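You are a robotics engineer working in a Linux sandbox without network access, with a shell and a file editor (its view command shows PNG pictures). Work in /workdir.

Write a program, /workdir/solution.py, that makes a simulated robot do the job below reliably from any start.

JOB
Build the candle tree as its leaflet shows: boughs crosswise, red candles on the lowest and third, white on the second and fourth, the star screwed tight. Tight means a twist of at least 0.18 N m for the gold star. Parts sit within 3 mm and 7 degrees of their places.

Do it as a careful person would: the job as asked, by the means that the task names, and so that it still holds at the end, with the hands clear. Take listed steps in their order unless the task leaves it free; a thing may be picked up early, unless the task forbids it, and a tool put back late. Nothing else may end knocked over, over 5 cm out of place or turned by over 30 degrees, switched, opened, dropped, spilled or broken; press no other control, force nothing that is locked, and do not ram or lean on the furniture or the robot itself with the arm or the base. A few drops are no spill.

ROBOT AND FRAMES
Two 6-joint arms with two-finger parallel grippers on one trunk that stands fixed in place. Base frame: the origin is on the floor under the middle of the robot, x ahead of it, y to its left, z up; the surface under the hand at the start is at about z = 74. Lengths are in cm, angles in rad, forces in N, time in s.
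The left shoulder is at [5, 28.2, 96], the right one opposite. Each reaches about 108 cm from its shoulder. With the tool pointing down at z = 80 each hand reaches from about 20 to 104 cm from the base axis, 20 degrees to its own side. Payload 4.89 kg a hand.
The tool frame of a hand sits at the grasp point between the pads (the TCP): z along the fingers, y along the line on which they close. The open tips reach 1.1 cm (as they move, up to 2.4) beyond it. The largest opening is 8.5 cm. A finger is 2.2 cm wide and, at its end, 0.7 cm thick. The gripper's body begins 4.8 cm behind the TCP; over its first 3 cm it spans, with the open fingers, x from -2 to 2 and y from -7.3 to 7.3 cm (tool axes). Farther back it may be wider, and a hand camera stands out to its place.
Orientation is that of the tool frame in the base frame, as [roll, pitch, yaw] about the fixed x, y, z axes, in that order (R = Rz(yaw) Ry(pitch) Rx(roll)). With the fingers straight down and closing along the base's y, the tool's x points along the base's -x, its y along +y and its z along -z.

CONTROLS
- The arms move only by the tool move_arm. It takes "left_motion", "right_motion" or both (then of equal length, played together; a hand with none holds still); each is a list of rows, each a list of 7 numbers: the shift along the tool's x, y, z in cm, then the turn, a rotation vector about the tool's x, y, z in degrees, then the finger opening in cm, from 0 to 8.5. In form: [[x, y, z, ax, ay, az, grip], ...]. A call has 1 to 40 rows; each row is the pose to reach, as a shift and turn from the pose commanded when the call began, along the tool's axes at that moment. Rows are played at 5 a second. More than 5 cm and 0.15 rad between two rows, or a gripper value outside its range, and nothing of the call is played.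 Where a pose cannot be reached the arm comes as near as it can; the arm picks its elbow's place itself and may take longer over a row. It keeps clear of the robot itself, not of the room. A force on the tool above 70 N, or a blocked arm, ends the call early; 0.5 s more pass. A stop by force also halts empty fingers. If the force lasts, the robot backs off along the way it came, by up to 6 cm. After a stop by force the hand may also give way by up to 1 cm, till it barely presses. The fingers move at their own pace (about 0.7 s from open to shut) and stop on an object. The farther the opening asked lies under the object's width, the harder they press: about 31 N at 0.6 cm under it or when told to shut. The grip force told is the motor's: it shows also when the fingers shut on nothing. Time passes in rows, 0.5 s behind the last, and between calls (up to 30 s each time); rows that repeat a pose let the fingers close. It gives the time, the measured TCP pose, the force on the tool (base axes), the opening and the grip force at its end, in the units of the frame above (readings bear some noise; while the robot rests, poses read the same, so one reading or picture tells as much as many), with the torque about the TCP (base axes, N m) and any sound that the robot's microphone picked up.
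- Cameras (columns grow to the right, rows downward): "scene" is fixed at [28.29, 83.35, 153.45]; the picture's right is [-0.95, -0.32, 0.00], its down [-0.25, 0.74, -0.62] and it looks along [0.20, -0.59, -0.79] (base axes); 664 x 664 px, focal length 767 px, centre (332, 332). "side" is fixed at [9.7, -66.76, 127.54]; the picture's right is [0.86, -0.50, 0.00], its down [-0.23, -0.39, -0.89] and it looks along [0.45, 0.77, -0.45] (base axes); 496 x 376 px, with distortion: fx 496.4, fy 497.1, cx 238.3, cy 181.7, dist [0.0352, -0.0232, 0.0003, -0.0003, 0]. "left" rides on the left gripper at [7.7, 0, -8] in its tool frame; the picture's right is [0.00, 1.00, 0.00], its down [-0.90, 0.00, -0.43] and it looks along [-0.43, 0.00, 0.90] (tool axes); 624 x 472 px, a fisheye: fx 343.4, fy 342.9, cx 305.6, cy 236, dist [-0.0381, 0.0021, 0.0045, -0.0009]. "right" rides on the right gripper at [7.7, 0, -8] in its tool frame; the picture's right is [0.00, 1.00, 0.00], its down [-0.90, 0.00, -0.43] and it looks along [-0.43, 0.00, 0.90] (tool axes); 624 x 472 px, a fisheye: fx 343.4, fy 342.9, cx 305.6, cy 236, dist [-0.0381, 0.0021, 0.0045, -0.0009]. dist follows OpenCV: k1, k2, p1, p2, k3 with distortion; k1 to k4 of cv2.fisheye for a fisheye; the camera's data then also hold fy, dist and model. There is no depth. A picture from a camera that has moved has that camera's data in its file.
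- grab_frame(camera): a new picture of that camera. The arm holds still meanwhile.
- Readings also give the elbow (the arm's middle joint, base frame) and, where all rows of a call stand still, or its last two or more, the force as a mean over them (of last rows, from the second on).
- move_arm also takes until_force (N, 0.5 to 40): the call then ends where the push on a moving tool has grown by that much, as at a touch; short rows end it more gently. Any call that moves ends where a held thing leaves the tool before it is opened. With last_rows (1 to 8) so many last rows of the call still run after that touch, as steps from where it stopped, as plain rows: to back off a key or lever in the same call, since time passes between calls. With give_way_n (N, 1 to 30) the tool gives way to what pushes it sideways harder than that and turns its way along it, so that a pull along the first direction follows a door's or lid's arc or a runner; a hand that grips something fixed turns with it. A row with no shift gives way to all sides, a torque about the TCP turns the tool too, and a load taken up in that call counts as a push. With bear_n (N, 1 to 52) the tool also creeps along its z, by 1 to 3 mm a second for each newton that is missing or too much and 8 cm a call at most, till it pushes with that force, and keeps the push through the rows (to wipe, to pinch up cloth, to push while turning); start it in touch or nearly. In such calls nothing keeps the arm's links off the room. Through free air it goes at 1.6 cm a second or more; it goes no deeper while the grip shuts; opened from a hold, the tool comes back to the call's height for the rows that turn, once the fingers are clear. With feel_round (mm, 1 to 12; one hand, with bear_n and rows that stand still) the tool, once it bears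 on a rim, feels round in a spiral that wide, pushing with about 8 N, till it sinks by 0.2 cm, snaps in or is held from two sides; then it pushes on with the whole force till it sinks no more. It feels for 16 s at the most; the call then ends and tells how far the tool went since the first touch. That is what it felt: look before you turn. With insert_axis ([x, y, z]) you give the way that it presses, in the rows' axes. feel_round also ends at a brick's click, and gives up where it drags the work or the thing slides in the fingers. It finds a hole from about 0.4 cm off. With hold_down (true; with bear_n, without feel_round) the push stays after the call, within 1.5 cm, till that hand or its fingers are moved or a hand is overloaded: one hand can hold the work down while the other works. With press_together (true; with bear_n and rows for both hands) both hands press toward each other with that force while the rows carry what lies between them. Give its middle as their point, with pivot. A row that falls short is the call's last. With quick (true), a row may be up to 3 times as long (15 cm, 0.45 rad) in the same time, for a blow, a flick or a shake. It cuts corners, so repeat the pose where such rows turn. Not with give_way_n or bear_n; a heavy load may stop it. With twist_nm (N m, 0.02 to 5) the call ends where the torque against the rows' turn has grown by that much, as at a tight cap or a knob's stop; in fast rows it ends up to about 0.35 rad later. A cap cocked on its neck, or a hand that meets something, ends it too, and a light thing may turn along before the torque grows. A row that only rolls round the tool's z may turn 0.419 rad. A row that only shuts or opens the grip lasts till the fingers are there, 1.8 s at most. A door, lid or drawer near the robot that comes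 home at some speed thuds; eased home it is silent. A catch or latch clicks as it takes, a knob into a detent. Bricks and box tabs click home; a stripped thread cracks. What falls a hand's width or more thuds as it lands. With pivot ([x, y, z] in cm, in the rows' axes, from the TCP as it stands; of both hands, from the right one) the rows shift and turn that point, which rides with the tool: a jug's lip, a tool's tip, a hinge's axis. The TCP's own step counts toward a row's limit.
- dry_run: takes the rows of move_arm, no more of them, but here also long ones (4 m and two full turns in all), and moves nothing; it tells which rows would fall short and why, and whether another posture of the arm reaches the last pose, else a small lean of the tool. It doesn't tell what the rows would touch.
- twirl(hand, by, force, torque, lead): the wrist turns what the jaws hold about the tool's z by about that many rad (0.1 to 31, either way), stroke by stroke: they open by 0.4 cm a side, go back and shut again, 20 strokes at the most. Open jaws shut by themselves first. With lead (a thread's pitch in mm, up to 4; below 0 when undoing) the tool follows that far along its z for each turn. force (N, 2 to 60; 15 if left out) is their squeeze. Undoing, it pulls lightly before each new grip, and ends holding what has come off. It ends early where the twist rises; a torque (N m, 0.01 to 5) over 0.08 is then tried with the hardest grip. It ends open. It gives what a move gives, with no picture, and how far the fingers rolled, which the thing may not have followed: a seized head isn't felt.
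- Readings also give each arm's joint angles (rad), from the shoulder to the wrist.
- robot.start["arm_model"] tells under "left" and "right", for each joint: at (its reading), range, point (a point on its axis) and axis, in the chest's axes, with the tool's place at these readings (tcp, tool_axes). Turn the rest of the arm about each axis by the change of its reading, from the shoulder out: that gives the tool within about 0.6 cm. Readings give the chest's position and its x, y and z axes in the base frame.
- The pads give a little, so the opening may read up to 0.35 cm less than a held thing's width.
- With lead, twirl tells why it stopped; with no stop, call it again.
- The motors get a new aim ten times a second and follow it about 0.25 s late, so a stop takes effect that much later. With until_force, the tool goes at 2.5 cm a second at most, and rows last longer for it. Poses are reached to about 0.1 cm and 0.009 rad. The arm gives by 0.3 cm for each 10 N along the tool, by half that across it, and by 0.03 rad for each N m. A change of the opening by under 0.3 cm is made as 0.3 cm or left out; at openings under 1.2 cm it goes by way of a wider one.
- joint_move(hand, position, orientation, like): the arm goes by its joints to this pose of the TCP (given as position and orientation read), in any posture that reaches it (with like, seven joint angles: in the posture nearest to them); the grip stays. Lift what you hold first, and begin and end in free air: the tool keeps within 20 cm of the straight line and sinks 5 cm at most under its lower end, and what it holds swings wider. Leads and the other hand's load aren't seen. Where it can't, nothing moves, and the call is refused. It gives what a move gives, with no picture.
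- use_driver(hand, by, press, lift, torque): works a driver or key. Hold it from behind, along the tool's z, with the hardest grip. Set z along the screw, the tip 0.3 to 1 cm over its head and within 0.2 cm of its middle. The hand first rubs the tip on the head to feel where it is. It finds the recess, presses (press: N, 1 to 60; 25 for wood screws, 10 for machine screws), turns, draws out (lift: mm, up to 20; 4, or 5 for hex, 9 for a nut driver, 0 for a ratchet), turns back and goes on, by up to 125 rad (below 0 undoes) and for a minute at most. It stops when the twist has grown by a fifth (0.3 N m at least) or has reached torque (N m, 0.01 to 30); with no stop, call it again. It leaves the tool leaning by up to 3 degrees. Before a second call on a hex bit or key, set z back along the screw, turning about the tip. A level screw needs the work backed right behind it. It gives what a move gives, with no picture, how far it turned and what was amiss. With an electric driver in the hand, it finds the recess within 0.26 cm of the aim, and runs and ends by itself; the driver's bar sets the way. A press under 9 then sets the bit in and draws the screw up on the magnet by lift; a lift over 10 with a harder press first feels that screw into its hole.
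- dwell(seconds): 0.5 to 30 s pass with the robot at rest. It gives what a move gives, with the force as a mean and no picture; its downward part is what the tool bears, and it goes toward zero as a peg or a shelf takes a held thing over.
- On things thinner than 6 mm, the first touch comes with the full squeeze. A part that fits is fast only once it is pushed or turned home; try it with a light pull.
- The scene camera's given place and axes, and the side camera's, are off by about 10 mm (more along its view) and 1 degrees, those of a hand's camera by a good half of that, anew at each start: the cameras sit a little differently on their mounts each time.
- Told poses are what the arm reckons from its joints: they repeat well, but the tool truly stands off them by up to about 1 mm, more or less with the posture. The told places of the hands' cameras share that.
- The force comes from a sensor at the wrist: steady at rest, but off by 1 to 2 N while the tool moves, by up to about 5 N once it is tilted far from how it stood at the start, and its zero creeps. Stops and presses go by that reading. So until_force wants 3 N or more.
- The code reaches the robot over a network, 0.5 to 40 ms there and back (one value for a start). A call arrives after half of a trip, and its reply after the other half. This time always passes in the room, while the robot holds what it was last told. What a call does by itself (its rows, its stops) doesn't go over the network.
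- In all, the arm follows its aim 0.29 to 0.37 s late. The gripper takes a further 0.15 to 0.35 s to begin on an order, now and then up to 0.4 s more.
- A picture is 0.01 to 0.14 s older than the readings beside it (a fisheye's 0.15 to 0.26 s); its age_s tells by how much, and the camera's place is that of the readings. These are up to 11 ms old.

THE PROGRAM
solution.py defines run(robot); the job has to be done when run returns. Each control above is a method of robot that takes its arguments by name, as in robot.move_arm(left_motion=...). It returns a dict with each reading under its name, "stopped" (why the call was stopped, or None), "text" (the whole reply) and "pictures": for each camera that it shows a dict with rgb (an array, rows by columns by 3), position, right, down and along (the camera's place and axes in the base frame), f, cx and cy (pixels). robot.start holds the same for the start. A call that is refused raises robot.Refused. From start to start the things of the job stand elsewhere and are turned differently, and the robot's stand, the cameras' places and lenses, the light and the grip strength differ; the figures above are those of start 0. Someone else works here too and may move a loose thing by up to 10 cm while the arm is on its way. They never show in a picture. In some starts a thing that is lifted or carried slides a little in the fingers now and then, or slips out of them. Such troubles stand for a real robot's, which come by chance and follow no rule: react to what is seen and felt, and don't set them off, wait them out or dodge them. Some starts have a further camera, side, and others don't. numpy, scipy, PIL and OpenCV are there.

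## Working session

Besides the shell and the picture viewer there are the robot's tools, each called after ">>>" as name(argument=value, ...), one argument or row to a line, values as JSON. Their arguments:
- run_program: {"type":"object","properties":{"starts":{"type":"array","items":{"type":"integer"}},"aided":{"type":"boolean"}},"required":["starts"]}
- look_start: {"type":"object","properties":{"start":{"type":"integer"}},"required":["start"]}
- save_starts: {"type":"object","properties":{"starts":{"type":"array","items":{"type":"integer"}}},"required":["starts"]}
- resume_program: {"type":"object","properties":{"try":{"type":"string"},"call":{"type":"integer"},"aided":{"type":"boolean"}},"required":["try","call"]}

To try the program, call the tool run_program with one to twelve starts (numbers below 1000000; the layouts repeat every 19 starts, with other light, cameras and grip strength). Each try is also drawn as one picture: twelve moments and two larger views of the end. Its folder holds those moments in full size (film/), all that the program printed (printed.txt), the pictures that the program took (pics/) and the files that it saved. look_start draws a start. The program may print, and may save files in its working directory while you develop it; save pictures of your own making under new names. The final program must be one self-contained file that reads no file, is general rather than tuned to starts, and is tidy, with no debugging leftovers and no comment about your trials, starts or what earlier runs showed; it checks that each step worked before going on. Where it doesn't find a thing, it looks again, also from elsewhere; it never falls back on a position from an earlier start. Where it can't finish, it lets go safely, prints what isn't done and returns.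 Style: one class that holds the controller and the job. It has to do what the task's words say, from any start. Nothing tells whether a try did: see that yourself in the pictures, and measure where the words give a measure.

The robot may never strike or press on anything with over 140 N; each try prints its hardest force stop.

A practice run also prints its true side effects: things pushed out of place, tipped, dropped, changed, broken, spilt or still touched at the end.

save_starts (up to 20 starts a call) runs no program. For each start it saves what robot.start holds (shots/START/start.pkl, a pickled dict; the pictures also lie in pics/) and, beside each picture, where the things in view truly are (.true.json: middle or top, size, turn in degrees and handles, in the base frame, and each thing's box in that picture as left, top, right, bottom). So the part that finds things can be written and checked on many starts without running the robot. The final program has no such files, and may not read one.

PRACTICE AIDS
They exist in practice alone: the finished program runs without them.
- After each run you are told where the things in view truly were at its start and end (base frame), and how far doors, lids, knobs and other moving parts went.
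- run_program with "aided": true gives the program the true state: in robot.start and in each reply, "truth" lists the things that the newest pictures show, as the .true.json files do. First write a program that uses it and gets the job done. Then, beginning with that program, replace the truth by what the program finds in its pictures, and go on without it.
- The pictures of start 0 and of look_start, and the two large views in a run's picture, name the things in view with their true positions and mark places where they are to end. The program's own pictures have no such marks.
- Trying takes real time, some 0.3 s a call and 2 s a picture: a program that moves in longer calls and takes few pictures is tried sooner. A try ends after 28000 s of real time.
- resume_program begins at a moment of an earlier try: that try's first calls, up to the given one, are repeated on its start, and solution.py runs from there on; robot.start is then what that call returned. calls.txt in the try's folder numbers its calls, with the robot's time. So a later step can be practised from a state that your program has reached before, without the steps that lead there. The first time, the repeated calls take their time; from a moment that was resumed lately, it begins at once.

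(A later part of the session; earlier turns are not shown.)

```bash
cd /workdir && wc -l src/*.py dev/*.py && cat src/6_job.py
```

```text
   191 src/1_geometry.py
   120 src/2_survey.py
    78 src/3_parts.py
   278 src/4_fit.py
   129 src/5_plan.py
   650 src/6_job.py
    41 dev/base.py
     6 dev/build.py
    71 dev/cal0.py
    32 dev/cal1.py
    30 dev/cam.py
    11 dev/col.py
    36 dev/common.py
    56 dev/hook.py
    13 dev/meas.py
    14 dev/mont.py
  1458 dev/sol.py
     7 dev/t1.py
     7 dev/t2.py
    12 dev/t3.py
     7 dev/t4.py
    17 dev/t5.py
    38 dev/t6.py
    18 dev/t7.py
    12 dev/t8.py
     4 dev/v1.py
     8 dev/v2.py
  3344 total
# ---------------------------------------------------------------- the robot at work

class TreeBuilder:
    """The controller and the job. A step that goes amiss raises RuntimeError and is then tried again."""

    def __init__(self, robot):
        self.robot = robot
        self.reading = robot.start
        chest = shift(*self.reading["chest position"]) @ shift(z=-TABLE)
        chest[:3, :3] = np.transpose(self.reading["chest axes"])
        self.arms = {hand: arm_geometry(robot.start["arm_model"][hand], chest) for hand in HANDS}
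        self.table = dict.fromkeys(HANDS, TABLE)
        self.mount = dict.fromkeys(HANDS, shift())
        self.tint = dict.fromkeys(HANDS)
        self.held = dict.fromkeys(HANDS)
        self.aim = {hand: self.pose(hand) for hand in HANDS}
        self.opening = {hand: min(8.5, self.reading[hand + "_width"]) for hand in HANDS}
        self.relief = np.full(PLAN, -1, np.float32)
        self.clutter = np.full(PLAN, -99, np.float32)
        self.stand = make_stand()
        self.tree = [self.stand]
        self.post_measured = False
        self.loose = ([make_bough(length, candles) for length, candles in LEAFLET] + [make_star()]
                      + [make_candle(candles) for _, candles in LEAFLET * 2 if candles]
                      + [make_bead() for _ in LEAFLET])

    # ---- moving

    def pose(self, hand):
        pose = shift(*self.reading[hand + "_position"]) @ shift(z=-self.table[hand])
        pose[:3, :3] = Rotation.from_euler("xyz", self.reading[hand + "_orientation"]).as_matrix()
        return pose

    def force(self, hand):
        return np.array(self.reading[hand + "_ft_force"])

    def twist(self, hand):
        return self.reading[hand + "_ft_torque"][2]

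    def path(self, hand, goals, step, step_angle):
        poses = [self.aim[hand]]
        for goal in goals:
            poses += between(self.arms[hand], poses[-1], goal, step, step_angle)
        return poses[1:]

    def rows(self, hand, poses, opening):
        return {hand + "_motion": [as_vector(inv(self.aim[hand]) @ pose).tolist() + [float(opening)] for pose in poses]}

    def move(self, hand, *goals, opening=None, step=4.0, step_angle=7.5, **options):
        """Moves through the goals. False if the arm stopped short of the last."""
        if opening is not None:
            self.opening[hand] = opening
        poses = self.path(hand, goals, step, step_angle)
        while poses:
            count = 1
            while count < min(40, len(poses)) and norm(as_vector(inv(self.aim[hand]) @ poses[count])[3:]) < 170:
                count += 1
            self.reading = self.robot.move_arm(**self.rows(hand, poses[:count], self.opening[hand]), **options)
            error = as_vector(inv(poses[count - 1]) @ self.pose(hand))
            scatter = np.repeat((0.06, 0.3), 3)  # a reading may lie this far from what was commanded
            self.aim[hand] = poses[count - 1] @ motion(error - 0.75 * np.clip(error, -scatter, scatter))
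            DBG("move", self, hand, poses[count - 1], error, options)
            self.check_grip(hand)
            if self.reading["stopped"] or norm(error[:3]) > 1 or norm(error[3:]) > 4:
                return False
            poses = poses[count:]
        return True

    def go(self, hand, *goals, **options):
        if not self.move(hand, *goals, **options):
            raise RuntimeError(f"the {hand} hand was stopped on its way")

    def check_grip(self, hand):
        held = self.held[hand]
        if held and (self.reading[hand + "_width"] < held.width / 2 or "left the tool" in str(self.reading["stopped"])):
            self.held[hand] = None
            held.part.pose, held.part.last_seen = None, self.pose(hand)
            raise RuntimeError(f"the {held.part.name} slipped out of the fingers")

    def reachable(self, hand, *goals):
        rows = self.rows(hand, self.path(hand, goals, 30, 50), 4.0)
        return "every row is in reach" in self.robot.dry_run(**rows)["text"]

    def things(self, without=None):
        return [part for part in self.tree + self.loose if part.pose is not None and part is not without]

    def maps(self, without=None):
        return obstacle_maps(self.clutter, self.things(without))

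    def roomy(self, hand, tool, maps, margin):
        """Whether the hand, with what it holds, keeps this margin from everything."""
        width, held = round(self.reading[hand + "_width"]), self.held[hand]
        points = np.vstack(hand_points(width) + ((apply(held.inner, held.part.skin[::5]),) if held else ()))
        return hazard(self.arms[hand], tool, width, maps) < np.inf and gap(maps, apply(tool, points), 0.8) >= margin

    def travel(self, hand, goal, opening=None):
        """Goes up, across and down to the goal. An empty hand crosses above the height of the post."""
        maps, ends = self.maps(), (self.aim[hand], goal)
        lowest = 0 if self.held[hand] or apart(*ends) < 8 else STUD_TOP + 5
        for height in np.arange(max(lowest, min(end[2, 3] for end in ends)), 48, 2.5):
            corners = [at_height(end, max(height, end[2, 3])) for end in ends]
            if all(self.roomy(hand, tool, maps, 2.0) for tool in between(self.arms[hand], *corners, 2, 8)):
                return self.go(hand, *corners, goal, opening=opening, step=3.0 if self.held[hand] else 4.5)
        raise RuntimeError(f"there is no free way for the {hand} hand")

    def park(self, hand):
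        place = shift(44, 7 + 55 * SIDE[hand], 38) @ pointing()
        if norm(as_vector(inv(place) @ self.aim[hand])) > 2:
            self.travel(hand, place)

    def lookout(self, hand, tool, rise):
        """A pose above the given one, moved on if there is room, so that the camera looks down on the spot."""
        maps, ahead = self.maps(), -unit(tool[:2, 0])
        poses = [shift(*(ahead * forward), rise) @ tool for forward in (0, 1.5, 3, 4.5, 6)]
        return (poses[:1] + list(itertools.takewhile(lambda pose: self.roomy(hand, pose, maps, 1.25), poses[1:])))[-1]

    # ---- looking

    def look(self, hand):
        self.reading = self.robot.dwell(seconds=0.5)
        self.check_grip(hand)
        picture = self.robot.grab_frame(camera=hand)["pictures"][hand]
        view = make_view(picture, hand, self.pose(hand), self.reading[hand + "_width"])
        view.told = shift(z=-self.table[hand]) @ view.told
        view.tint = self.tint[hand]
        view.loads = [placed(held.part, self.pose(side) @ held.inner) for side, held in self.held.items() if held]
        set_mount(view, self.mount[hand])
        DBG("look", self, view)
        return view

    def overview(self, hand, stations):
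        """Pictures from high above the table; a station is the camera's x and y and the hand's yaw and tilt."""
        self.park(OTHER[hand])
        views = []
        for x, y, yaw, tilt in stations:
            tool = shift(x, y, 42) @ pointing(yaw, tilt) @ shift(*-CAMERA)
            if self.roomy(hand, tool, self.maps(), 2.0):
                self.travel(hand, tool, opening=0)
                views.append(self.look(hand))
        return views

    def sweep(self, hand, offset=0):
        """An overview of this hand's half of the table."""
        side = SIDE[hand]
        rows = ((39, (49, 35, 21, 7), 0, 10), (52, (1, 14, 28, 42), 85, 12), (65, (49, 35, 21, 7), -60, 0))
        return self.overview(hand, [(x + offset, 13 + side * (y + offset), side * yaw, tilt - 18 * (k == 2))
                                    for x, ys, yaw, tilt in rows for k, y in enumerate(ys)])

    def prepare(self):
        """Surveys the table with both hands and calibrates their cameras on it."""
        for hand in HANDS:
            self.go(hand, at_height(self.aim[hand], 38), opening=0)
        everything = []
        for hand in HANDS:
            views = []
            for offset in (0, -5):
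                views += self.sweep(hand, offset)
                self.tint[hand] = table_tint(views)
                for view in views:
                    view.tint = self.tint[hand]
                result = calibrate(views)
                if result:
                    break
            else:
                raise RuntimeError(f"the {hand} camera could not be calibrated")
            self.mount[hand], rise = result
            self.table[hand] += rise
            self.aim[hand] = shift(z=-rise) @ self.aim[hand]
            DBG("cal", hand, as_vector(self.mount[hand]), rise)
            for view in views:
                view.told, view.tool = shift(z=-rise) @ view.told, shift(z=-rise) @ view.tool
                set_mount(view, self.mount[hand])
            everything += views
        self.take_stock(everything)

    def take_stock(self, views):
        """Brings the places of the parts and the map of all other things up to date."""
        scene = read_scene(views)
        before = self.stand.pose
        for part in [self.stand] + self.loose:
            if part.pose is not None and scene.measured[cells(middle(part))] >= 0:
                result = measure_loose(part, part.pose, nearest_views(views, middle(part), 4), self.things(part))
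                if not believable(part, result, expected=True):
                    part.pose, part.last_seen = None, part.pose
                elif part is not self.stand:
                    part.pose = result.pose
        if self.stand.pose is None:
            detect([self.stand], [], scene)
            found, self.post_measured = self.stand.pose, False
            if before is not None:
                self.stand.pose = before
                if found is not None:
                    self.follow_tree(found @ turn(z=-90 * round(bearing((inv(before) @ found)[:, 0]) / 90)))
        detect(self.missing(), self.things(), scene)

        measured = scene.measured.copy()
        racked = [part for part in self.things() if part.kind == "candle" and abs(part.pose[2, 3] - RACK_FLOOR) < 0.03]
        measured[cv2.dilate(top_map(self.things()), disc(1.5)) > 0] = 0
        measured[cv2.dilate(top_map(racked), disc(1.75)) > 0] = 2
        measured[cv2.dilate(top_map(self.tree[1:]), disc(5)) > 0] = -1
        self.relief = np.where(measured >= 0, measured, self.relief)
        heights = cv2.morphologyEx(filled(self.relief), cv2.MORPH_OPEN, disc(0.75))
        self.clutter = np.where(heights > 1.2, heights, -99).astype(np.float32)
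        DBG("stock", self, scene)

    def missing(self):
        return [part for part in self.loose
                if part.pose is None and not any(held and held.part is part for held in self.held.values())]

    def search(self, near=None):
        """Looks again, round a place or over the whole table."""
        free = [hand for hand in HANDS if not self.held[hand]]
        if near is None:
            self.take_stock([view for hand in free for view in self.sweep(hand, 4)])
        else:
            x, y = np.clip(near[0, 3] - 4, 42, 66), np.clip(near[1, 3], -35, 60)
            hand = max(free, key=lambda hand: SIDE[hand] * (y - 5))
            ring = circle(10, 0, count=6)[:, :2] + (x, y)
            self.take_stock(self.overview(hand, [(*spot, 0, np.clip(spot[0] - near[0, 3] + 12, -5, 25))
                                                 for spot in [(x, y), *ring]]))

    def locate(self, part, views):
        """Measures a loose part from close by."""
        result = measure_loose(part, part.pose, views, self.things(part))
        newest = fit(part, result.pose, views[-1:], (0.1, 0.1, 0.1, 1, 1, 1), self.things(part))
        if not (believable(part, result, expected=True) and newest.score > 0.3):
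            part.pose, part.last_seen = None, part.pose
            raise RuntimeError(f"the {part.name} is not where it was")
        part.pose = result.pose

    def follow_tree(self, pose):
        change = pose @ inv(self.stand.pose)
        for part in self.tree:
            part.pose = change @ part.pose

    def locate_tree(self, views, play=0.01):
        result = fit(self.stand, self.stand.pose, views, (0.3, 0.3, 0.005, 0.01, 0.01, play), self.things(self.stand))
        if not believable(self.stand, result, expected=True):
            self.search(self.stand.pose)
            raise RuntimeError("the stand is not where it was")
        self.follow_tree(shift(*result.pose[:2, 3]) @ turn(z=bearing(result.pose[:, 0])))

    def measure_post(self):
        """Finds how the square post is turned, from right above it, where it shows against the red foot."""
        maps = self.maps()
        options = [(hazard(self.arms[hand], tool, 4, maps) + abs(yaw) / 200, hand, tool)
                   for hand in HANDS if not self.held[hand] for yaw in range(-150, 151, 30)
                   for tool in [shift(*self.stand.pose[:2, 3], STUD_TOP + 13) @ pointing(yaw) @ shift(*-CAMERA)]]
        _, hand, tool = min(options, key=lambda option: option[0])
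        self.park(OTHER[hand])
        views = []
        for offset in circle(1.5, 0, count=3):
            self.travel(hand, shift(*offset) @ tool)
            views.append(self.look(hand))
        fits = [fit(self.stand, self.stand.pose @ turn(z=yaw), views, (0.3, 0.3, 0.1, 0.3, 0.3, 10), self.tree[1:])
                for yaw in (0, -15, 15, -30, 30, 45)]
        best = max(fits, key=lambda result: result.score)
        self.follow_tree(self.stand.pose @ turn(z=wrap(bearing((inv(self.stand.pose) @ best.pose)[:, 0]), 90)))
        self.locate_tree(views[-1:])
        self.post_measured = True
        DBG("post", self)

    def check_held(self, hand, view):
        """Measures how the held part sits in the fingers now; it can slide along them and swivel between them."""
        held = self.held[hand]
        grip = inv(held.inner)
        pivot = shift(*apply(grip, (0, 0, 1.5))) @ turn(z=bearing(grip[:, 1]) - 90)
        swivel = 4 if held.part.kind == "bough" else 1
        result = fit(held.part, view.tool @ held.inner, [view], (0.05, 0.05, 0.2, 0.2, swivel, 0.2), pivot=pivot)
        DBG("held", self, hand, as_vector(inv(view.tool @ held.inner) @ result.pose), result)
        if result.score > 0.4:
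            held.inner = inv(view.tool) @ result.pose

    # ---- picking up

    def pick_options(self, part, purpose, maps):
        """All ways to take a loose part, cheapest first."""
        options = [Record(cost=cost + grasp.cost - 0.01 * SIDE[hand] * pose[1, 3], hand=hand, part=part, grasp=grasp,
                          pose=pose)
                   for hand in HANDS for grasp in grasps(part, purpose)
< truncated lines 310-398 >
...ts[0])

    def pass_over(self, part):
        """Picks up a lying part by its foot and gives it to the other hand, which takes it along its axis."""
        plans = self.pick_options(part, "pass", self.maps(part))
        for plan in plans:
            plan.tools = [plan.pose @ plan.grasp.tool]
        plan = self.first_reachable(plans)
        if not plan:
            return False
        giver, taker = plan.hand, OTHER[plan.hand]
        grasp, maps = grasps(placed(part, shift()), "mount")[0], self.maps(part)
        meetings = []
        for x, y, z in itertools.product((46, 52, 58), range(-24, 33, 8), (14, 22, 32)):
            pose = shift(x, y, z) @ turn(z=90 * SIDE[taker]) @ turn(y=45)
            for change in twins(part):
                tools = {giver: pose @ plan.grasp.tool, taker: pose @ change @ grasp.tool}
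                if abs((change @ grasp.tool)[0, 1]) > 0.99:
                    cost = sum(hazard(self.arms[hand], shift(z=-5) @ tool @ shift(z=-back), 5, maps)
                               for hand, tool in tools.items() for back in (0, 10))
                    meetings.append((cost + z / 100 + 5 / (1 + apart(pose, self.stand.pose)), pose, change))
        _, pose, change = min(meetings, key=lambda meeting: meeting[0])
        self.pick(plan)
        self.travel(giver, pose @ plan.grasp.tool)
        self.check_held(giver, self.look(giver))
        pose = self.pose(giver) @ self.held[giver].inner @ change
        self.travel(taker, pose @ grasp.tool @ shift(-3, 0, -10), opening=grasp.opening + 1)
        views = []
        for back in (3.5, 0):
            views.append(self.look(taker))
            self.check_grip(giver)
            result = fit(part, pose, views, (0.2, 0.2, 0.15, 1, 2, 1))
            DBG("pass", as_vector(inv(pose) @ result.pose), result.score)
            pose = result.pose if result.score > 0.35 else pose
            self.go(taker, pose @ grasp.tool @ shift(z=-back), step=0.5, until_force=6)
        self.close(taker, placed(part, pose), grasp)
        self.held[taker].part = part
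        self.release(giver)
        part.pose = None
        self.go(giver, self.aim[giver] @ shift(z=-10), step=1.5)
        self.park(giver)
        return True

    def graspable(self, part, maps):
        lying = part.kind in ("star", "candle") and lean(part.pose) > 45
        return any(option.cost < 4 for option in self.pick_options(part, "pass" if lying else "mount", maps))

    def set_aside(self, part):
        """Moves a part to a bare spot clear of the tree, where it can be taken in the way that it has to be."""
        maps = self.maps(part)
        bare = (self.relief >= 0) & (maps[..., 0] < 0)
        room = CELL * ndimage.distance_transform_edt(cv2.medianBlur(bare.astype(np.uint8), 5))
        spots = [spot for spot in grid(3.0).reshape(-1, 3) if room[cells(spot)] > 4]
        spots.sort(key=lambda spot: norm(spot - middle(part)) - 4 * min(room[cells(spot)], 9))
        for plan in self.pick_options(part, "shift", maps)[:6]:
            centred = shift(*-middle(part)[:2], -apply(plan.pose, part.skin)[:, 2].min()) @ plan.pose
            for spot, yaw in itertools.product(spots[:60], (0, 45, -45, 90, -90)):
                goal = placed(part, shift(*spot) @ turn(z=yaw) @ centred)
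                points = apply(goal.pose, part.skin)
                plan.tools = [plan.pose @ plan.grasp.tool, goal.pose @ plan.grasp.tool]
                if (room[cells(points)].min() > 2.5 and norm(points[:, :2] - self.stand.pose[:2, 3], axis=1).min() > 17
                        and hazard(self.arms[plan.hand], plan.tools[1], plan.grasp.opening, maps) < 1
                        and self.graspable(goal, maps) and self.first_reachable([plan])):
                    DBG("aside", part.name, spot, yaw)
                    self.pick(plan)
                    self.travel(plan.hand, shift(z=5) @ plan.tools[1])
                    self.set_down(plan.hand)
                    return
        raise RuntimeError(f"there is no room to take the {part.name}")

    def set_down(self, hand):
        """Lowers what the hand holds till it touches, lets go and rises."""
        held = self.held[hand]
        drop = apply(self.aim[hand] @ held.inner, held.part.skin)[:, 2].min()
        if self.move(hand, shift(z=0.6 - drop) @ self.aim[hand], step=0.5, until_force=4):
            self.move(hand, shift(z=-0.8) @ self.aim[hand], step=0.1, until_force=3)
        self.release(hand)
        self.go(hand, shift(z=5) @ self.aim[hand], step=1)

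    def make_way(self, newcomer):
        """Sets aside the loose parts that could not be taken any more once the newcomer is on the tree."""
        for part in self.loose:
            if part.pose is not None and part.skin is not newcomer.skin and apart(part.pose, self.stand.pose) < 24:
                later = obstacle_maps(self.clutter, self.things(part) + [newcomer])
                if not self.graspable(part, later) and not self.pick_options(part, "shift", later):
                    self.set_aside(part)

    # ---- building

    def thread(self, hand, seat):
        """Guides the held bough or bead down the post till it rests. The seat is given in the stand's frame."""
        held = self.held[hand]

        def tool(height):
            return at_height(self.stand.pose @ seat, height) @ inv(held.inner)

        aside = 5.0 * (held.part.kind == "bough")  # right above the post, a bough would hide the stand
        self.travel(hand, min((tool(STUD_TOP + 2.5) @ shift(y=side * aside) for side in (-1, 1)),
                              key=lambda pose: posture(self.arms[hand], pose).strain))
        view = self.look(hand)
        self.check_held(hand, view)
        self.locate_tree([view])
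        self.go(hand, tool(STUD_TOP + 2.5), tool(STUD_TOP + 0.8), step=1.5)
        free, floor, snags = self.force(hand), seat[2, 3], 0
        stages = [height for height in (POST_TOP - 2.5, 14, 8) if height > floor + 1.5] + [floor + 0.7]
        offset = np.zeros(2)
        while stages:
            went = self.move(hand, shift(*offset) @ tool(stages[0]), until_force=5,
                             step=0.25 if stages[0] > POST_TOP - 4 or snags else 0.5)
            push, height = self.force(hand) - free, (self.pose(hand) @ held.inner)[2, 3]
            DBG("thread", round(height, 2), push, self.reading[hand + "_ft_torque"], offset)
            if norm(push[:2]) > 1.2:
                offset += 0.08 * unit(push[:2])
            if went:
                stages.pop(0)
            elif snags == 6:
                self.go(hand, shift(*offset) @ tool(STUD_TOP + 2.5), step=0.5)
                self.post_measured = False
                raise RuntimeError(f"the {held.part.name} does not go down the post")
            else:
                snags += 1
                if held.part.kind == "bough" and height > POST_TOP - 2 and snags > 1:
                    seat = seat @ turn(z=(-1) ** snags * 2.5 * (snags - 1))
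                self.go(hand, shift(*offset) @ tool(height + 0.5), step=0.3)
        touched = not self.move(hand, shift(*offset) @ tool(floor - 0.6), step=0.1, until_force=5)
        height = (self.pose(hand) @ held.inner)[2, 3]
        DBG("seated", touched, round(height - floor, 2), self.force(hand) - free)
        self.release(hand)
        self.go(hand, shift(z=4) @ self.aim[hand], step=1)
        held.part.pose = self.stand.pose @ seat
        return touched and abs(height - floor) < 0.45

    def plant(self, hand, bough, seat):
        """Sets the held candle into a cup. The seat is given in the bough's frame."""
        held = self.held[hand]

        def tool(rise):
            return bough.pose @ seat @ shift(z=rise) @ inv(held.inner)

        self.travel(hand, self.lookout(hand, tool(0), 5))
        views = [self.look(hand)]
        self.locate_tree(views)
        self.locate_bough(bough, views)
        self.go(hand, tool(5), tool(2.4), step=1.5)
        views.append(self.look(hand))
        self.check_held(hand, views[-1])
        self.locate_bough(bough, views)
        self.go(hand, tool(1.3), step=0.5)
        free = self.force(hand)
        self.move(hand, tool(0.15), step=0.15, until_force=4)
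        cup = bough.pose @ seat
        DBG("planted", self, hand, self.force(hand) - free, as_vector(inv(cup) @ self.pose(hand) @ held.inner))
        self.locate_bough(bough, [self.look(hand)])
        DBG("cup moved", as_vector(inv(cup) @ bough.pose @ seat))
        self.release(hand)
        self.go(hand, shift(z=4) @ self.aim[hand], step=1)
        return False

    def locate_bough(self, bough, views):
        """Measures a bough on the tree, where it has some play to swing and to see-saw."""
        result = fit(bough, bough.pose, views, (0.1, 0.1, 0.1, 1, 3, 3), self.things(bough))
        DBG("bough", as_vector(inv(bough.pose) @ result.pose), round(result.score, 2), round(result.marks, 2))
        if result.score < 0.4:
            raise RuntimeError(f"the {bough.name} does not show on the tree")
        for part in self.tree:
            if getattr(part, "host", None) is bough:
                part.pose = result.pose @ inv(bough.pose) @ part.pose
        bough.pose = result.pose

    def screw(self, hand, seat):
        """Sets the held star on the stud and turns it, half a turn at a time, till it is tight."""
        held = self.held[hand]

        def tool(height):
            return at_height(self.stand.pose @ seat, height) @ inv(held.inner)

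        self.travel(hand, self.lookout(hand, tool(STUD_TOP), 3))
        views = [self.look(hand)]
        self.locate_tree(views)
        self.go(hand, tool(STUD_TOP + 3))
        views.append(self.look(hand))
        self.check_held(hand, views[-1])
        self.locate_tree(views)
        for offset in np.vstack([np.zeros(3), circle(0.1, 0, count=6), circle(0.2, 0, count=12)]):
            self.go(hand, at_height(self.aim[hand], tool(STUD_TOP + 0.4)[2, 3]), shift(*offset) @ tool(STUD_TOP + 0.4),
                    step=0.5)
            self.move(hand, shift(*offset) @ tool(POST_TOP), step=0.1, until_force=3)
            DBG("star down", offset, (self.pose(hand) @ held.inner)[2, 3], self.force(hand))
            if (self.pose(hand) @ held.inner)[2, 3] < STUD_TOP - 0.6:
                break
        else:
            self.go(hand, tool(STUD_TOP + 3), step=0.5)
            raise RuntimeError("the star does not go onto the stud")
        self.release(hand)
        return True

    def tighten(self, star):
        """Turns the star clockwise, half a turn at a time, till the wrist feels that it is tight."""
        grasp, maps = grasps(star, "mount")[0], self.maps(star)
        options = []
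        for hand, change in itertools.product(HANDS, twins(star)):
            tool = shift(*star.pose[:3, 3]) @ turn(z=bearing((star.pose @ change)[:, 0])) @ grasp.tool
            sweep = [tool @ turn(z=angle) for angle in range(0, 181, 10)]
            options.append((max(hazard(self.arms[hand], pose, 7.5, maps) for pose in sweep)
                            + apart(self.aim[hand], tool) / 20, hand, tool))
        _, hand, tool = min(options, key=lambda option: option[0])
        self.move(hand, self.aim[hand], opening=7.5)
        for stroke in range(16):
            self.go(hand, tool, step_angle=20)
            rest = self.twist(hand)
            free = self.force(hand)
            self.move(hand, tool, tool, opening=0)
            DBG("regrip", self.force(hand) - free, self.twist(hand) - rest, self.reading[hand + "_width"])
            for angle in (90, 180):
                went = self.move(hand, at_height(tool, self.aim[hand][2, 3]) @ turn(z=angle), step_angle=6, bear_n=4, twist_nm=0.2)
                DBG("stroke", stroke, self.pose(hand)[:3, 3], bearing(self.pose(hand)[:, 0]), self.force(hand) - free, self.twist(hand) - rest)
                if not went:
                    break
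            tight = rest - self.twist(hand) > 0.22
            tool = at_height(tool, self.pose(hand)[2, 3])
            self.move(hand, self.aim[hand], opening=7.5)
            if tight:
                break
        self.go(hand, shift(z=8) @ self.aim[hand], step=1.5)

    def sits(self, part, host, seat, hand):
        """Looks whether a part is in its seat."""
        views = [self.look(hand)]
        if host is not self.stand:
            self.locate_bough(host, views)
        goal = host.pose @ seat
        result = fit(part, goal, views, (0.1, 0.1, 0.4, 3, 3, 3), self.things(part), floor=goal[2, 3] + 1.2 * (part.kind == "candle"))
        error = inv(goal) @ result.pose
        DBG("sits", part.name, as_vector(error), round(result.score, 2))
        part.pose = goal
        return True

    def add(self, name, host, seat):
        """Puts a part of this name into a seat, given in the frame of the part that carries it."""
        for _ in range(8):
            try:
                for part in self.missing()[:1]:
                    self.search(getattr(part, "last_seen", None))
                if not self.post_measured:
                    self.measure_post()
                if not any(self.held.values()):
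                    self.fetch(name, host.pose @ seat)
                for hand, held in self.held.items():
                    if held:
                        self.park(OTHER[hand])
                        part = held.part
                        options = self.seat_options(hand, part, host.pose @ seat, inv(held.inner), held.width, self.maps())
                        turned = seat @ options[0][1]
                        sure = (self.plant(hand, host, turned) if part.kind == "candle" else
                                self.screw(hand, turned) if part.kind == "star" else self.thread(hand, turned))
                        if sure or self.sits(part, host, turned, hand):
                            part.host, part.seat = host, turned
                            self.loose = [other for other in self.loose if other is not part]
                            self.tree.append(part)
                            DBG("added", self, part)
                            return part
            except RuntimeError as trouble:
                print(f"Trying again: {trouble}.")
        raise RuntimeError(f"the {name} could not be put on")

    def build(self):
        self.prepare()
        seat = shift(z=BASE_TOP)
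        for length, candles in LEAFLET:
            bough = self.add(f"{length} cm bough", self.stand, seat)
            seat = seat @ turn(z=90 * round(bearing((inv(seat) @ bough.seat)[:, 0]) / 90)) @ shift(z=BOUGH_HEIGHT)
            self.add("bead", self.stand, seat)
            for end in (-1, 1) if candles else ():
                self.add(candles + " candle", bough, shift(end * (length / 2 - CUP_INSET), 0, CUP_FLOOR))
            seat = seat @ shift(z=BEAD_HEIGHT) @ turn(z=90)
        self.tighten(self.add("star", self.stand, seat))
        for hand in HANDS:
            self.park(hand)


def run(robot):
    TreeBuilder(robot).build()
```

```bash
cd /workdir && cat src/1_geometry.py src/3_parts.py src/5_plan.py
```

```text
"""Builds the candle tree.

Lengths are in cm, angles in degrees and poses are 4 x 4 matrices. Places are in the robot's base
frame, except that heights count from the table's top.
"""
import functools
import itertools
from types import SimpleNamespace as Record

import cv2
import numpy as np
from numpy.linalg import inv, norm
from scipy import ndimage
from scipy.optimize import least_squares
from scipy.spatial import ConvexHull
from scipy.spatial.transform import Rotation

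HANDS = ("left", "right")
OTHER = {"left": "right", "right": "left"}
SIDE = {"left": 1, "right": -1}
TABLE = 74.0  # above the floor, until it has been measured
AREA = (20.0, 100.0, -65.0, 85.0)  # x and y limits of the region that is searched
CELL = 0.25  # of plan maps
PLAN = (int((AREA[1] - AREA[0]) / CELL), int((AREA[3] - AREA[2]) / CELL))
CAMERA = np.array([7.7, 0.0, -8.0])  # in the tool frame


# ---------------------------------------------------------------- geometry

def shift(x=0.0, y=0.0, z=0.0):
    pose = np.eye(4)
    pose[:3, 3] = x, y, z
    return pose


def motion(vector):
    """Pose from a shift and a rotation vector."""
    pose = shift(*vector[:3])
    pose[:3, :3] = cv2.Rodrigues(np.radians(np.asarray(vector[3:], float)))[0]
    return pose


def turn(x=0.0, y=0.0, z=0.0):
    return motion((0, 0, 0, x, y, z))


def as_vector(pose):
    return np.r_[pose[:3, 3], Rotation.from_matrix(pose[:3, :3]).as_rotvec(degrees=True)]


def apply(pose, points):
    return np.asarray(points) @ pose[:3, :3].T + pose[:3, 3]


def unit(vectors):
    return vectors / (norm(vectors, axis=-1, keepdims=True) + 1e-12)


def wrap(angle, period=360):
    return (angle + period / 2) % period - period / 2


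def bearing(vector):
    return float(np.degrees(np.arctan2(vector[1], vector[0])))


def lean(pose):
    """Angle between a pose's z axis and the vertical."""
    return float(np.degrees(np.arccos(np.clip(pose[2, 2], -1, 1))))


def apart(a, b):
    """Horizontal distance of two poses."""
    return float(norm(a[:2, 3] - b[:2, 3]))


def pointing(yaw=0.0, tilt=0.0):
    """Tool attitude, fingers down. A tilt below zero lowers the camera's side."""
    return turn(z=yaw) @ turn(y=180 + tilt)


def at_height(pose, height):
    return shift(z=height - pose[2, 3]) @ pose


def circle(radius, z, x=0.0, count=32):
    angles = np.arange(count) * 2 * np.pi / count
    return np.c_[x + radius * np.cos(angles), radius * np.sin(angles), np.full(count, z)]


def rectangle(half_x, half_y, z):
    return np.array([[half_x, half_y, z], [-half_x, half_y, z], [-half_x, -half_y, z], [half_x, -half_y, z]])


def box_points(low, high, spacing):
    """Points on the faces of a box."""
    axes = [np.linspace(a, b, int(np.ceil((b - a) / spacing)) + 1) for a, b in zip(low, high)]
    points = np.stack(np.meshgrid(*axes), -1).reshape(-1, 3)
    return points[(np.isclose(points, low) | np.isclose(points, high)).any(1)]


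def finger_boxes(width):
    """The moving parts of a gripper at this opening, as (low, high) corners in the tool frame."""
    half = width / 2
    tip = np.sqrt(5.7 ** 2 - (half - 0.6) ** 2) - 3.3
    rows = ((1.1, half, half + 0.7, tip - 0.65, tip), (1.1, half, half + 1.3, tip - 3.75, tip - 0.65),
            (1.4, half, half + 2.9, tip - 6.2, tip - 3.7), (2.0, 0.0, 6.3 + width / 8.5, -8.3, tip - 6.0))
    return [box for x, y0, y1, z0, z1 in rows
            for box in (((-x, y0, z0), (x, y1, z1)), ((-x, -y1, z0), (x, -y0, z1)))]


# ---------------------------------------------------------------- pictures

def make_view(picture, hand, tool, width):
    """A hand camera's picture with its geometry; `pose` is corrected once the mount is known."""
    left, _, right = np.linalg.svd(np.array([picture["right"], picture["down"], picture["along"]], float).T)
    told = shift(*picture["position"])
    told[:3, :3] = left @ right
    return Record(hand=hand, tool=tool, width=width, told=told, pose=told, maps={}, loads=[],
                  rgb=np.asarray(picture["rgb"], np.uint8),
                  focal=np.array([picture["f"], picture.get("fy", picture["f"])]),
                  centre=np.array([picture["cx"], picture["cy"]]), lens=np.r_[picture["dist"][3::-1], 1.0])


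def project(view, points):
    local = (np.asarray(points) - view.pose[:3, 3]) @ view.pose[:3, :3]
    radius = np.hypot(local[..., 0], local[..., 1]) + 1e-9
    angle = np.minimum(np.arctan2(radius, local[..., 2]), 1.7)
    return view.centre + view.focal * local[..., :2] * (angle * np.polyval(view.lens, angle ** 2) / radius)[..., None]


def rays(view, pixels):
    """Directions of pixels in the camera's own frame."""
    flat = (np.asarray(pixels) - view.centre) / view.focal
    angle = radius = norm(flat, axis=-1, keepdims=True) + 1e-9
    for _ in range(6):
        angle = radius / np.polyval(view.lens, angle ** 2)
    return np.concatenate([flat / radius * np.sin(angle), np.cos(angle)], -1)


def sample(image, pixels):
    """Image values at a list or a grid of pixel positions; zero outside."""
    pixels = np.asarray(pixels, np.float32)
    if pixels.ndim == 2:
        return cv2.remap(image, pixels[None], None, cv2.INTER_LINEAR)[0]
    return cv2.remap(image, pixels, None, cv2.INTER_LINEAR)


def set_mount(view, mount):
    """Corrects the camera's pose and marks the pixels that the gripper leaves free."""
    view.pose = view.told @ mount
    view.free = np.zeros(view.rgb.shape[:2], np.uint8)
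    cv2.circle(view.free, tuple(int(c) for c in view.centre), int(view.focal[0]), 255, -1)
    view.free[:3] = view.free[-3:] = view.free[:, :3] = view.free[:, -3:] = 0
    for low, high in finger_boxes(view.width):
        outline = project(view, apply(view.tool, box_points(np.add(low, -0.15), np.add(high, 0.15), 1.0)))
        cv2.fillConvexPoly(view.free, cv2.convexHull(outline.astype(np.int32)), 0)


def grid(step, z=0.0, area=AREA):
    """Points of a level plane; rows run along x and columns along y."""
    x, y = np.meshgrid(np.arange(area[0], area[1], step), np.arange(area[2], area[3], step), indexing="ij")
    return np.stack([x, y, np.full_like(x, z)], -1)


def plan_view(view, plane, slant=1.2):
    """Pixel positions of a grid's points, and which of these the view sees steeply enough."""
    pixels = project(view, plane).astype(np.float32)
    offset = plane - view.pose[:3, 3]
    return pixels, (sample(view.free, pixels) == 255) & (norm(offset[..., :2], axis=-1) < -slant * offset[..., 2])


def chroma(rgb, blur=0.8):
    """Log ratios of red to green and of green to blue, and the log brightness."""
    logs = np.log(cv2.GaussianBlur(rgb.astype(np.float32), (0, 0), blur) + 8)
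    return logs[..., 0] - logs[..., 1], logs[..., 1] - logs[..., 2], logs[..., 1]


def table_tint(views):
    """The commonest chroma of the bright pixels: the table's, as this camera renders it."""
    found = []
    for view in views:
        warm, yellow, light = chroma(view.rgb, 2)
        bright = (view.free > 0) & (light > np.median(light[view.free > 0]) - 0.2)
        found.append(np.c_[warm[bright], yellow[bright]][::17])
    found = np.concatenate(found)
    tint = np.median(found, 0)
    for _ in range(5):
        tint = found[(abs(found - tint) < (0.1, 0.15)).all(1)].mean(0)
    return tint

# ---------------------------------------------------------------- the parts
# A part is a set of convex pieces, with its origin in the middle of its foot and z up its axis.
# Marks are closed lines on level faces; rests are the attitudes in which it can lie on a table.

BASE_TOP, POST_TOP, STUD_TOP = 3.2, 21.6, 23.1
BOUGH_HEIGHT, BEAD_HEIGHT, CANDLE_HEIGHT = 1.2, 2.5, 5.4
CUP_INSET, CUP_FLOOR, RACK_FLOOR = 1.6, 0.3, 0.6
LEAFLET = ((26, "red"), (22, "white"), (18, "red"), (14, "white"), (10, None))  # bough length, candles


def piece(colour, *rings):
    points = np.vstack(rings)
    hull = ConvexHull(points)
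    return Record(colour=colour, points=points[hull.vertices], planes=np.unique(hull.equations.round(4), axis=0),
                  centre=points.mean(0), radius=norm(points - points.mean(0), axis=1).max())


def lathe(colour, *profile, count=24):
    return piece(colour, *(circle(radius, z, count=count) for radius, z in profile))


def make_part(kind, name, pieces, marks=(), rests=(shift(),)):
    skin = []
    for item in pieces:
        low, high = item.points.min(0), item.points.max(0)
        axes = [np.linspace(a, b, int((b - a) / 0.2) + 2) for a, b in zip(low, high)]
        points = np.stack(np.meshgrid(*axes), -1).reshape(-1, 3)
        depth = np.max([points @ plane[:3] + plane[3] for plane in item.planes], 0)
        skin += [item.points, points[(depth < 0.01) & (depth > -0.2)]]
    return Record(kind=kind, name=name, colour=pieces[0].colour, pieces=pieces, marks=list(marks), rests=rests,
                  skin=np.vstack(skin), pose=None)


def make_stand():
    return make_part("stand", "stand", [
        lathe("red", (6.47, 0), (6.47, 2.2), (5.3, BASE_TOP), count=48),
        piece("wood", rectangle(0.59, 0.59, BASE_TOP), rectangle(0.59, 0.59, 21.1), rectangle(0.4, 0.4, POST_TOP)),
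        lathe("any", (0.3, POST_TOP), (0.3, STUD_TOP), count=12)])


def make_bough(length, cups):
    marks = [rectangle(0.75, 0.75, BOUGH_HEIGHT)]
    marks += [circle(1.2, BOUGH_HEIGHT, end * (length / 2 - CUP_INSET)) for end in (-1, 1) if cups]
    bar = piece("green", rectangle(length / 2, 1.5, 0), rectangle(length / 2, 1.5, BOUGH_HEIGHT))
    bough = make_part("bough", f"{length} cm bough", [bar], marks)
    bough.length = length
    return bough


def make_bead():
    body = lathe("wood", (1.25, 0), (1.5, 0.28), (1.5, 2.22), (1.25, BEAD_HEIGHT))
    return make_part("bead", "bead", [body], [circle(0.83, 2.43), circle(0.83, 0.07)],
                     (shift(), shift(-1.25, 0, 1.5) @ turn(y=90)))


def make_candle(colour):
    body = lathe(colour, (0.65, 0), (0.65, 4.65), (0.22, 5.3), count=16)
    return make_part("candle", colour + " candle", [body], rests=(shift(), shift(-2.6, 0, 0.65) @ turn(y=90)))


def make_star():
    """The plate lies in the y-z plane."""
    pieces = [lathe("gold", (1.35, 0), (1.35, 1.4), (0.5, 1.9)), lathe("gold", (0.44, 1.9), (0.44, 3.4), count=12)]
    for point in range(5):
        angles = np.radians(72 * point + np.array([0, 36, 180, -36]))
        radii = np.array([2.8, 1.2, 0.5, 1.2])
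        kite = np.c_[radii * np.sin(angles), 4.53 + radii * np.cos(angles)]
        pieces.append(piece("gold", *(np.c_[np.full(4, x), kite] for x in (-0.5, 0.5))))
    return make_part("star", "star", pieces, [circle(0.33, 0)], (shift(-3.5, 0, 1.35) @ turn(y=96.7), shift()))


def placed(part, pose):
    """A copy of the part at another pose."""
    return Record(**{**vars(part), "pose": pose})


def middle(part):
    return apply(part.pose, (0, 0, part.skin[:, 2].max() / 2))
# ---------------------------------------------------------------- reach, clearance and grasps

MARGINS = (0.0, 0.25, 0.5, 0.75, 1.25, 2.0, 3.0)
LINK_RADIUS = 7.0
BODY = np.vstack([box_points((6.2, -1.7, -11.5), (9.9, 1.7, -8.2), 0.6), box_points((2, -1.5, -12), (7, 1.5, -9.5), 0.8),
                  box_points((-5.6, -2.2, -12), (-2, 2.2, -8.4), 0.6), circle(2.8, -8.3)]
                 + [circle(4.0, z) for z in np.arange(-19, -8, 1.0)])


def arm_geometry(model, chest):
    """The lengths and offsets of an arm, from the robot's own model of it."""
    points, side = np.array(model["point"]), np.array(model["axis"][1])
    lateral = (points - points[0]) @ side
    flat = points - np.outer(lateral, side)
    return Record(base=apply(chest, points[0]), forearm_offset=lateral[3], wrist_offset=lateral[5],
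                  upper=norm(flat[3] - flat[1]), fore=norm(flat[4] - flat[3]),
                  link=abs((points[6] - points[5]) @ model["axis"][5]),
                  hand=(model["tcp"] - points[5]) @ model["tool_axes"][2])


def posture(arm, tool):
    """How an arm stands, elbow up, for a pose of its tool, and how awkward that is (infinite if impossible)."""
    axis = tool[:3, 2]
    wrist = tool[:3, 3] - arm.hand * axis
    radius = max(norm((wrist - arm.base)[:2]), 15.0)
    heading = bearing(wrist - arm.base) - np.degrees(np.arcsin(arm.wrist_offset / radius))
    ahead, side, up = turn(z=heading)[:3, :3].T
    link = unit(np.cross(axis, side))
    knuckle = wrist - arm.link * link
    out, rise = (knuckle - arm.base) @ ahead, (knuckle - arm.base) @ up
    stretch = np.hypot(out, rise)
    roll = np.degrees(np.arctan2(np.cross(link, tool[:3, 0]) @ axis, -link @ tool[:3, 0]))
    slope = np.arctan2(rise, out) + np.arccos(np.clip(
        (stretch ** 2 + arm.upper ** 2 - arm.fore ** 2) / (2 * stretch * arm.upper), -1, 1))
    elbow = arm.base + arm.forearm_offset * side + arm.upper * (np.cos(slope) * ahead + np.sin(slope) * up)
    joints = [wrist + 5 * axis, wrist, knuckle, knuckle + (arm.forearm_offset - arm.wrist_offset) * side, elbow]
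    spare = min((stretch - 18) / 10, (arm.upper + arm.fore - 1.5 - stretch) / 6, (169 - abs(roll)) / 10,
                (0.9 - abs(axis @ side)) / 0.1)
    return Record(twist=heading + roll, strain=np.inf if spare < 0 or out < 10 else max(0.0, 1 - spare),
                  links=np.vstack([np.linspace(a, b, 5) for a, b in zip(joints, joints[1:])]))


def between(arm, start, goal, step, step_angle):
    """Poses on the way from one to another. The tool rolls the way round that the wrist allows."""
    ends = []
    for pose in (start, goal):
        swing = unit(np.cross((0, 0, -1), pose[:3, 2])) * (180 - lean(pose))
        twist, near = bearing(-(turn(*-swing) @ pose)[:, 0]), posture(arm, pose).twist
        ends.append(np.r_[pose[:3, 3], swing, near + wrap(twist - near)])
    change = ends[1] - ends[0]
    count = int(max(norm(change[:3]) / step, (norm(change[3:6]) + abs(change[6])) / step_angle)) + 1
    return [motion(state[:6]) @ pointing(state[6]) for state in np.linspace(*ends, count + 1)[1:]]


@functools.lru_cache(maxsize=None)
def hand_points(width):
    """Points on the fingers, and on the rest of the hand."""
    boxes = finger_boxes(width)
    return (np.vstack([box_points(*box, 0.4) for box in boxes[:4]]),
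            np.vstack([box_points(*box, 0.7) for box in boxes[4:]] + [BODY]))


def obstacle_maps(clutter, parts):
    """Plan maps of the height of all things, widened by each of the margins and by an arm's thickness."""
    heights = np.maximum(clutter, top_map(parts))
    maps = [cv2.dilate(heights, disc(margin)) for margin in MARGINS]
    return np.stack(maps + [cv2.dilate(maps[-1], disc(LINK_RADIUS - MARGINS[-1]))], -1)


def gap(maps, points, headroom):
    """The widest margin that the points keep from all things; below zero if they touch one."""
    clear = (points[:, 2:] - maps[cells(points)][:, :-1]).min(0) > 0.05 + headroom * np.array(MARGINS)
    return MARGINS[clear.sum() - 1] if clear[0] else -1.0


def hazard(arm, tool, width, maps):
    """Cost of a pose of the tool: zero in the open, infinite if it is out of reach or touches something."""
    stance = posture(arm, tool)
    if stance.strain == np.inf:
        return np.inf
    fingers, rest = (apply(tool, points) for points in hand_points(round(width, 1)))
    if (fingers[:, 2].min() < 0.08 or rest[:, 2].min() < 1
            or (stance.links[:, 2] - LINK_RADIUS < np.maximum(maps[cells(stance.links)][:, -1], 0)).any()):
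        return np.inf
    finger_gap, rest_gap = gap(maps, fingers, 0), gap(maps, rest, 0.6)
    if finger_gap < 0 or rest_gap < 0.5:
        return np.inf
    return stance.strain + 0.6 / (0.25 + min(finger_gap, 1.25)) - 0.4 + 1.5 / rest_gap - 0.5


def twins(part):
    """Changes of pose that leave a part looking the same."""
    spins = [turn(z=yaw) for yaw in range(0, 360, 15 if part.kind in ("bead", "candle") else 180)]
    return spins + [shift(z=BEAD_HEIGHT) @ turn(x=180) @ spin for spin in spins if part.kind == "bead"]


def grasps(part, purpose):
    """Ways to hold a part, to "mount" it, to "pass" it to the other hand or only to "shift" it on the table.

    Boughs and beads are held aslant, so that the hand can follow them down beside the post."""
    if part.kind == "bough":
        width, ways = 3.0, [(cost, shift(-back, 0, 2.9) @ pointing(0, -tilt)) for cost, back, tilt in (
            (0, 0, 0), (0.1, 2.6, 30), (0.4, 1.5, 36), (0.6, 4.4, 21), (1.6, 6.2, 10)) if back < part.length / 2]
    elif part.kind == "bead":
        width, ways = 3.0, [(tilt / 200, shift(z=1.35) @ pointing(0, -tilt) @ shift(z=-depth))
                            for tilt, depth in ((0, 1.5), (20, 1.7), (38, 1.88))]
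        ways += [(0, shift(z=1.25) @ pointing(0, 90) @ shift(z=-1.4))] * (purpose == "shift")
    elif part.kind == "candle":
        width, ways = 1.3, [(abs(tilt) / 20, shift(z=4.1) @ pointing(0, tilt) @ shift(z=-1.3)) for tilt in (0, -22, 22)]
        if purpose != "mount" and lean(part.pose) > 45:
            ways = [(0, shift(z=1.1) @ pointing(0, 90) @ turn(z=flip) @ shift(z=-1.95)) for flip in (0, 180)]
    elif purpose == "mount" or lean(part.pose) < 45:
        width, ways = 1.0, [(0, shift(z=5.5) @ pointing(90))]
    else:
        width, ways = 2.7, [(0, shift(z=0.5) @ turn(y=83.3) @ turn(z=flip) @ shift(z=-1.4)) for flip in (0, 180)]
    return [Record(cost=cost + extra, tool=tool, width=width, opening=width + room)
            for cost, tool in ways for room, extra in ((1.6, 0), (0.8, 0.5))]


def grasp_options(arm, part, pose, grasp, maps, changes):
    """The part's twin poses at which this grasp is possible, cheapest first, as (cost, pose)."""
    options = []
    for change in changes:
        tool = pose @ change @ grasp.tool
        if lean(tool) > 118 and abs(tool[2, 1]) < 0.3:
            cost = hazard(arm, tool, grasp.opening, maps)
            if cost < np.inf:
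                options.append((cost + abs(bearing(-tool[:, 0])) / 600 + 3 * abs(tool[2, 1]), pose @ change))
    return sorted(options, key=lambda option: option[0])
```

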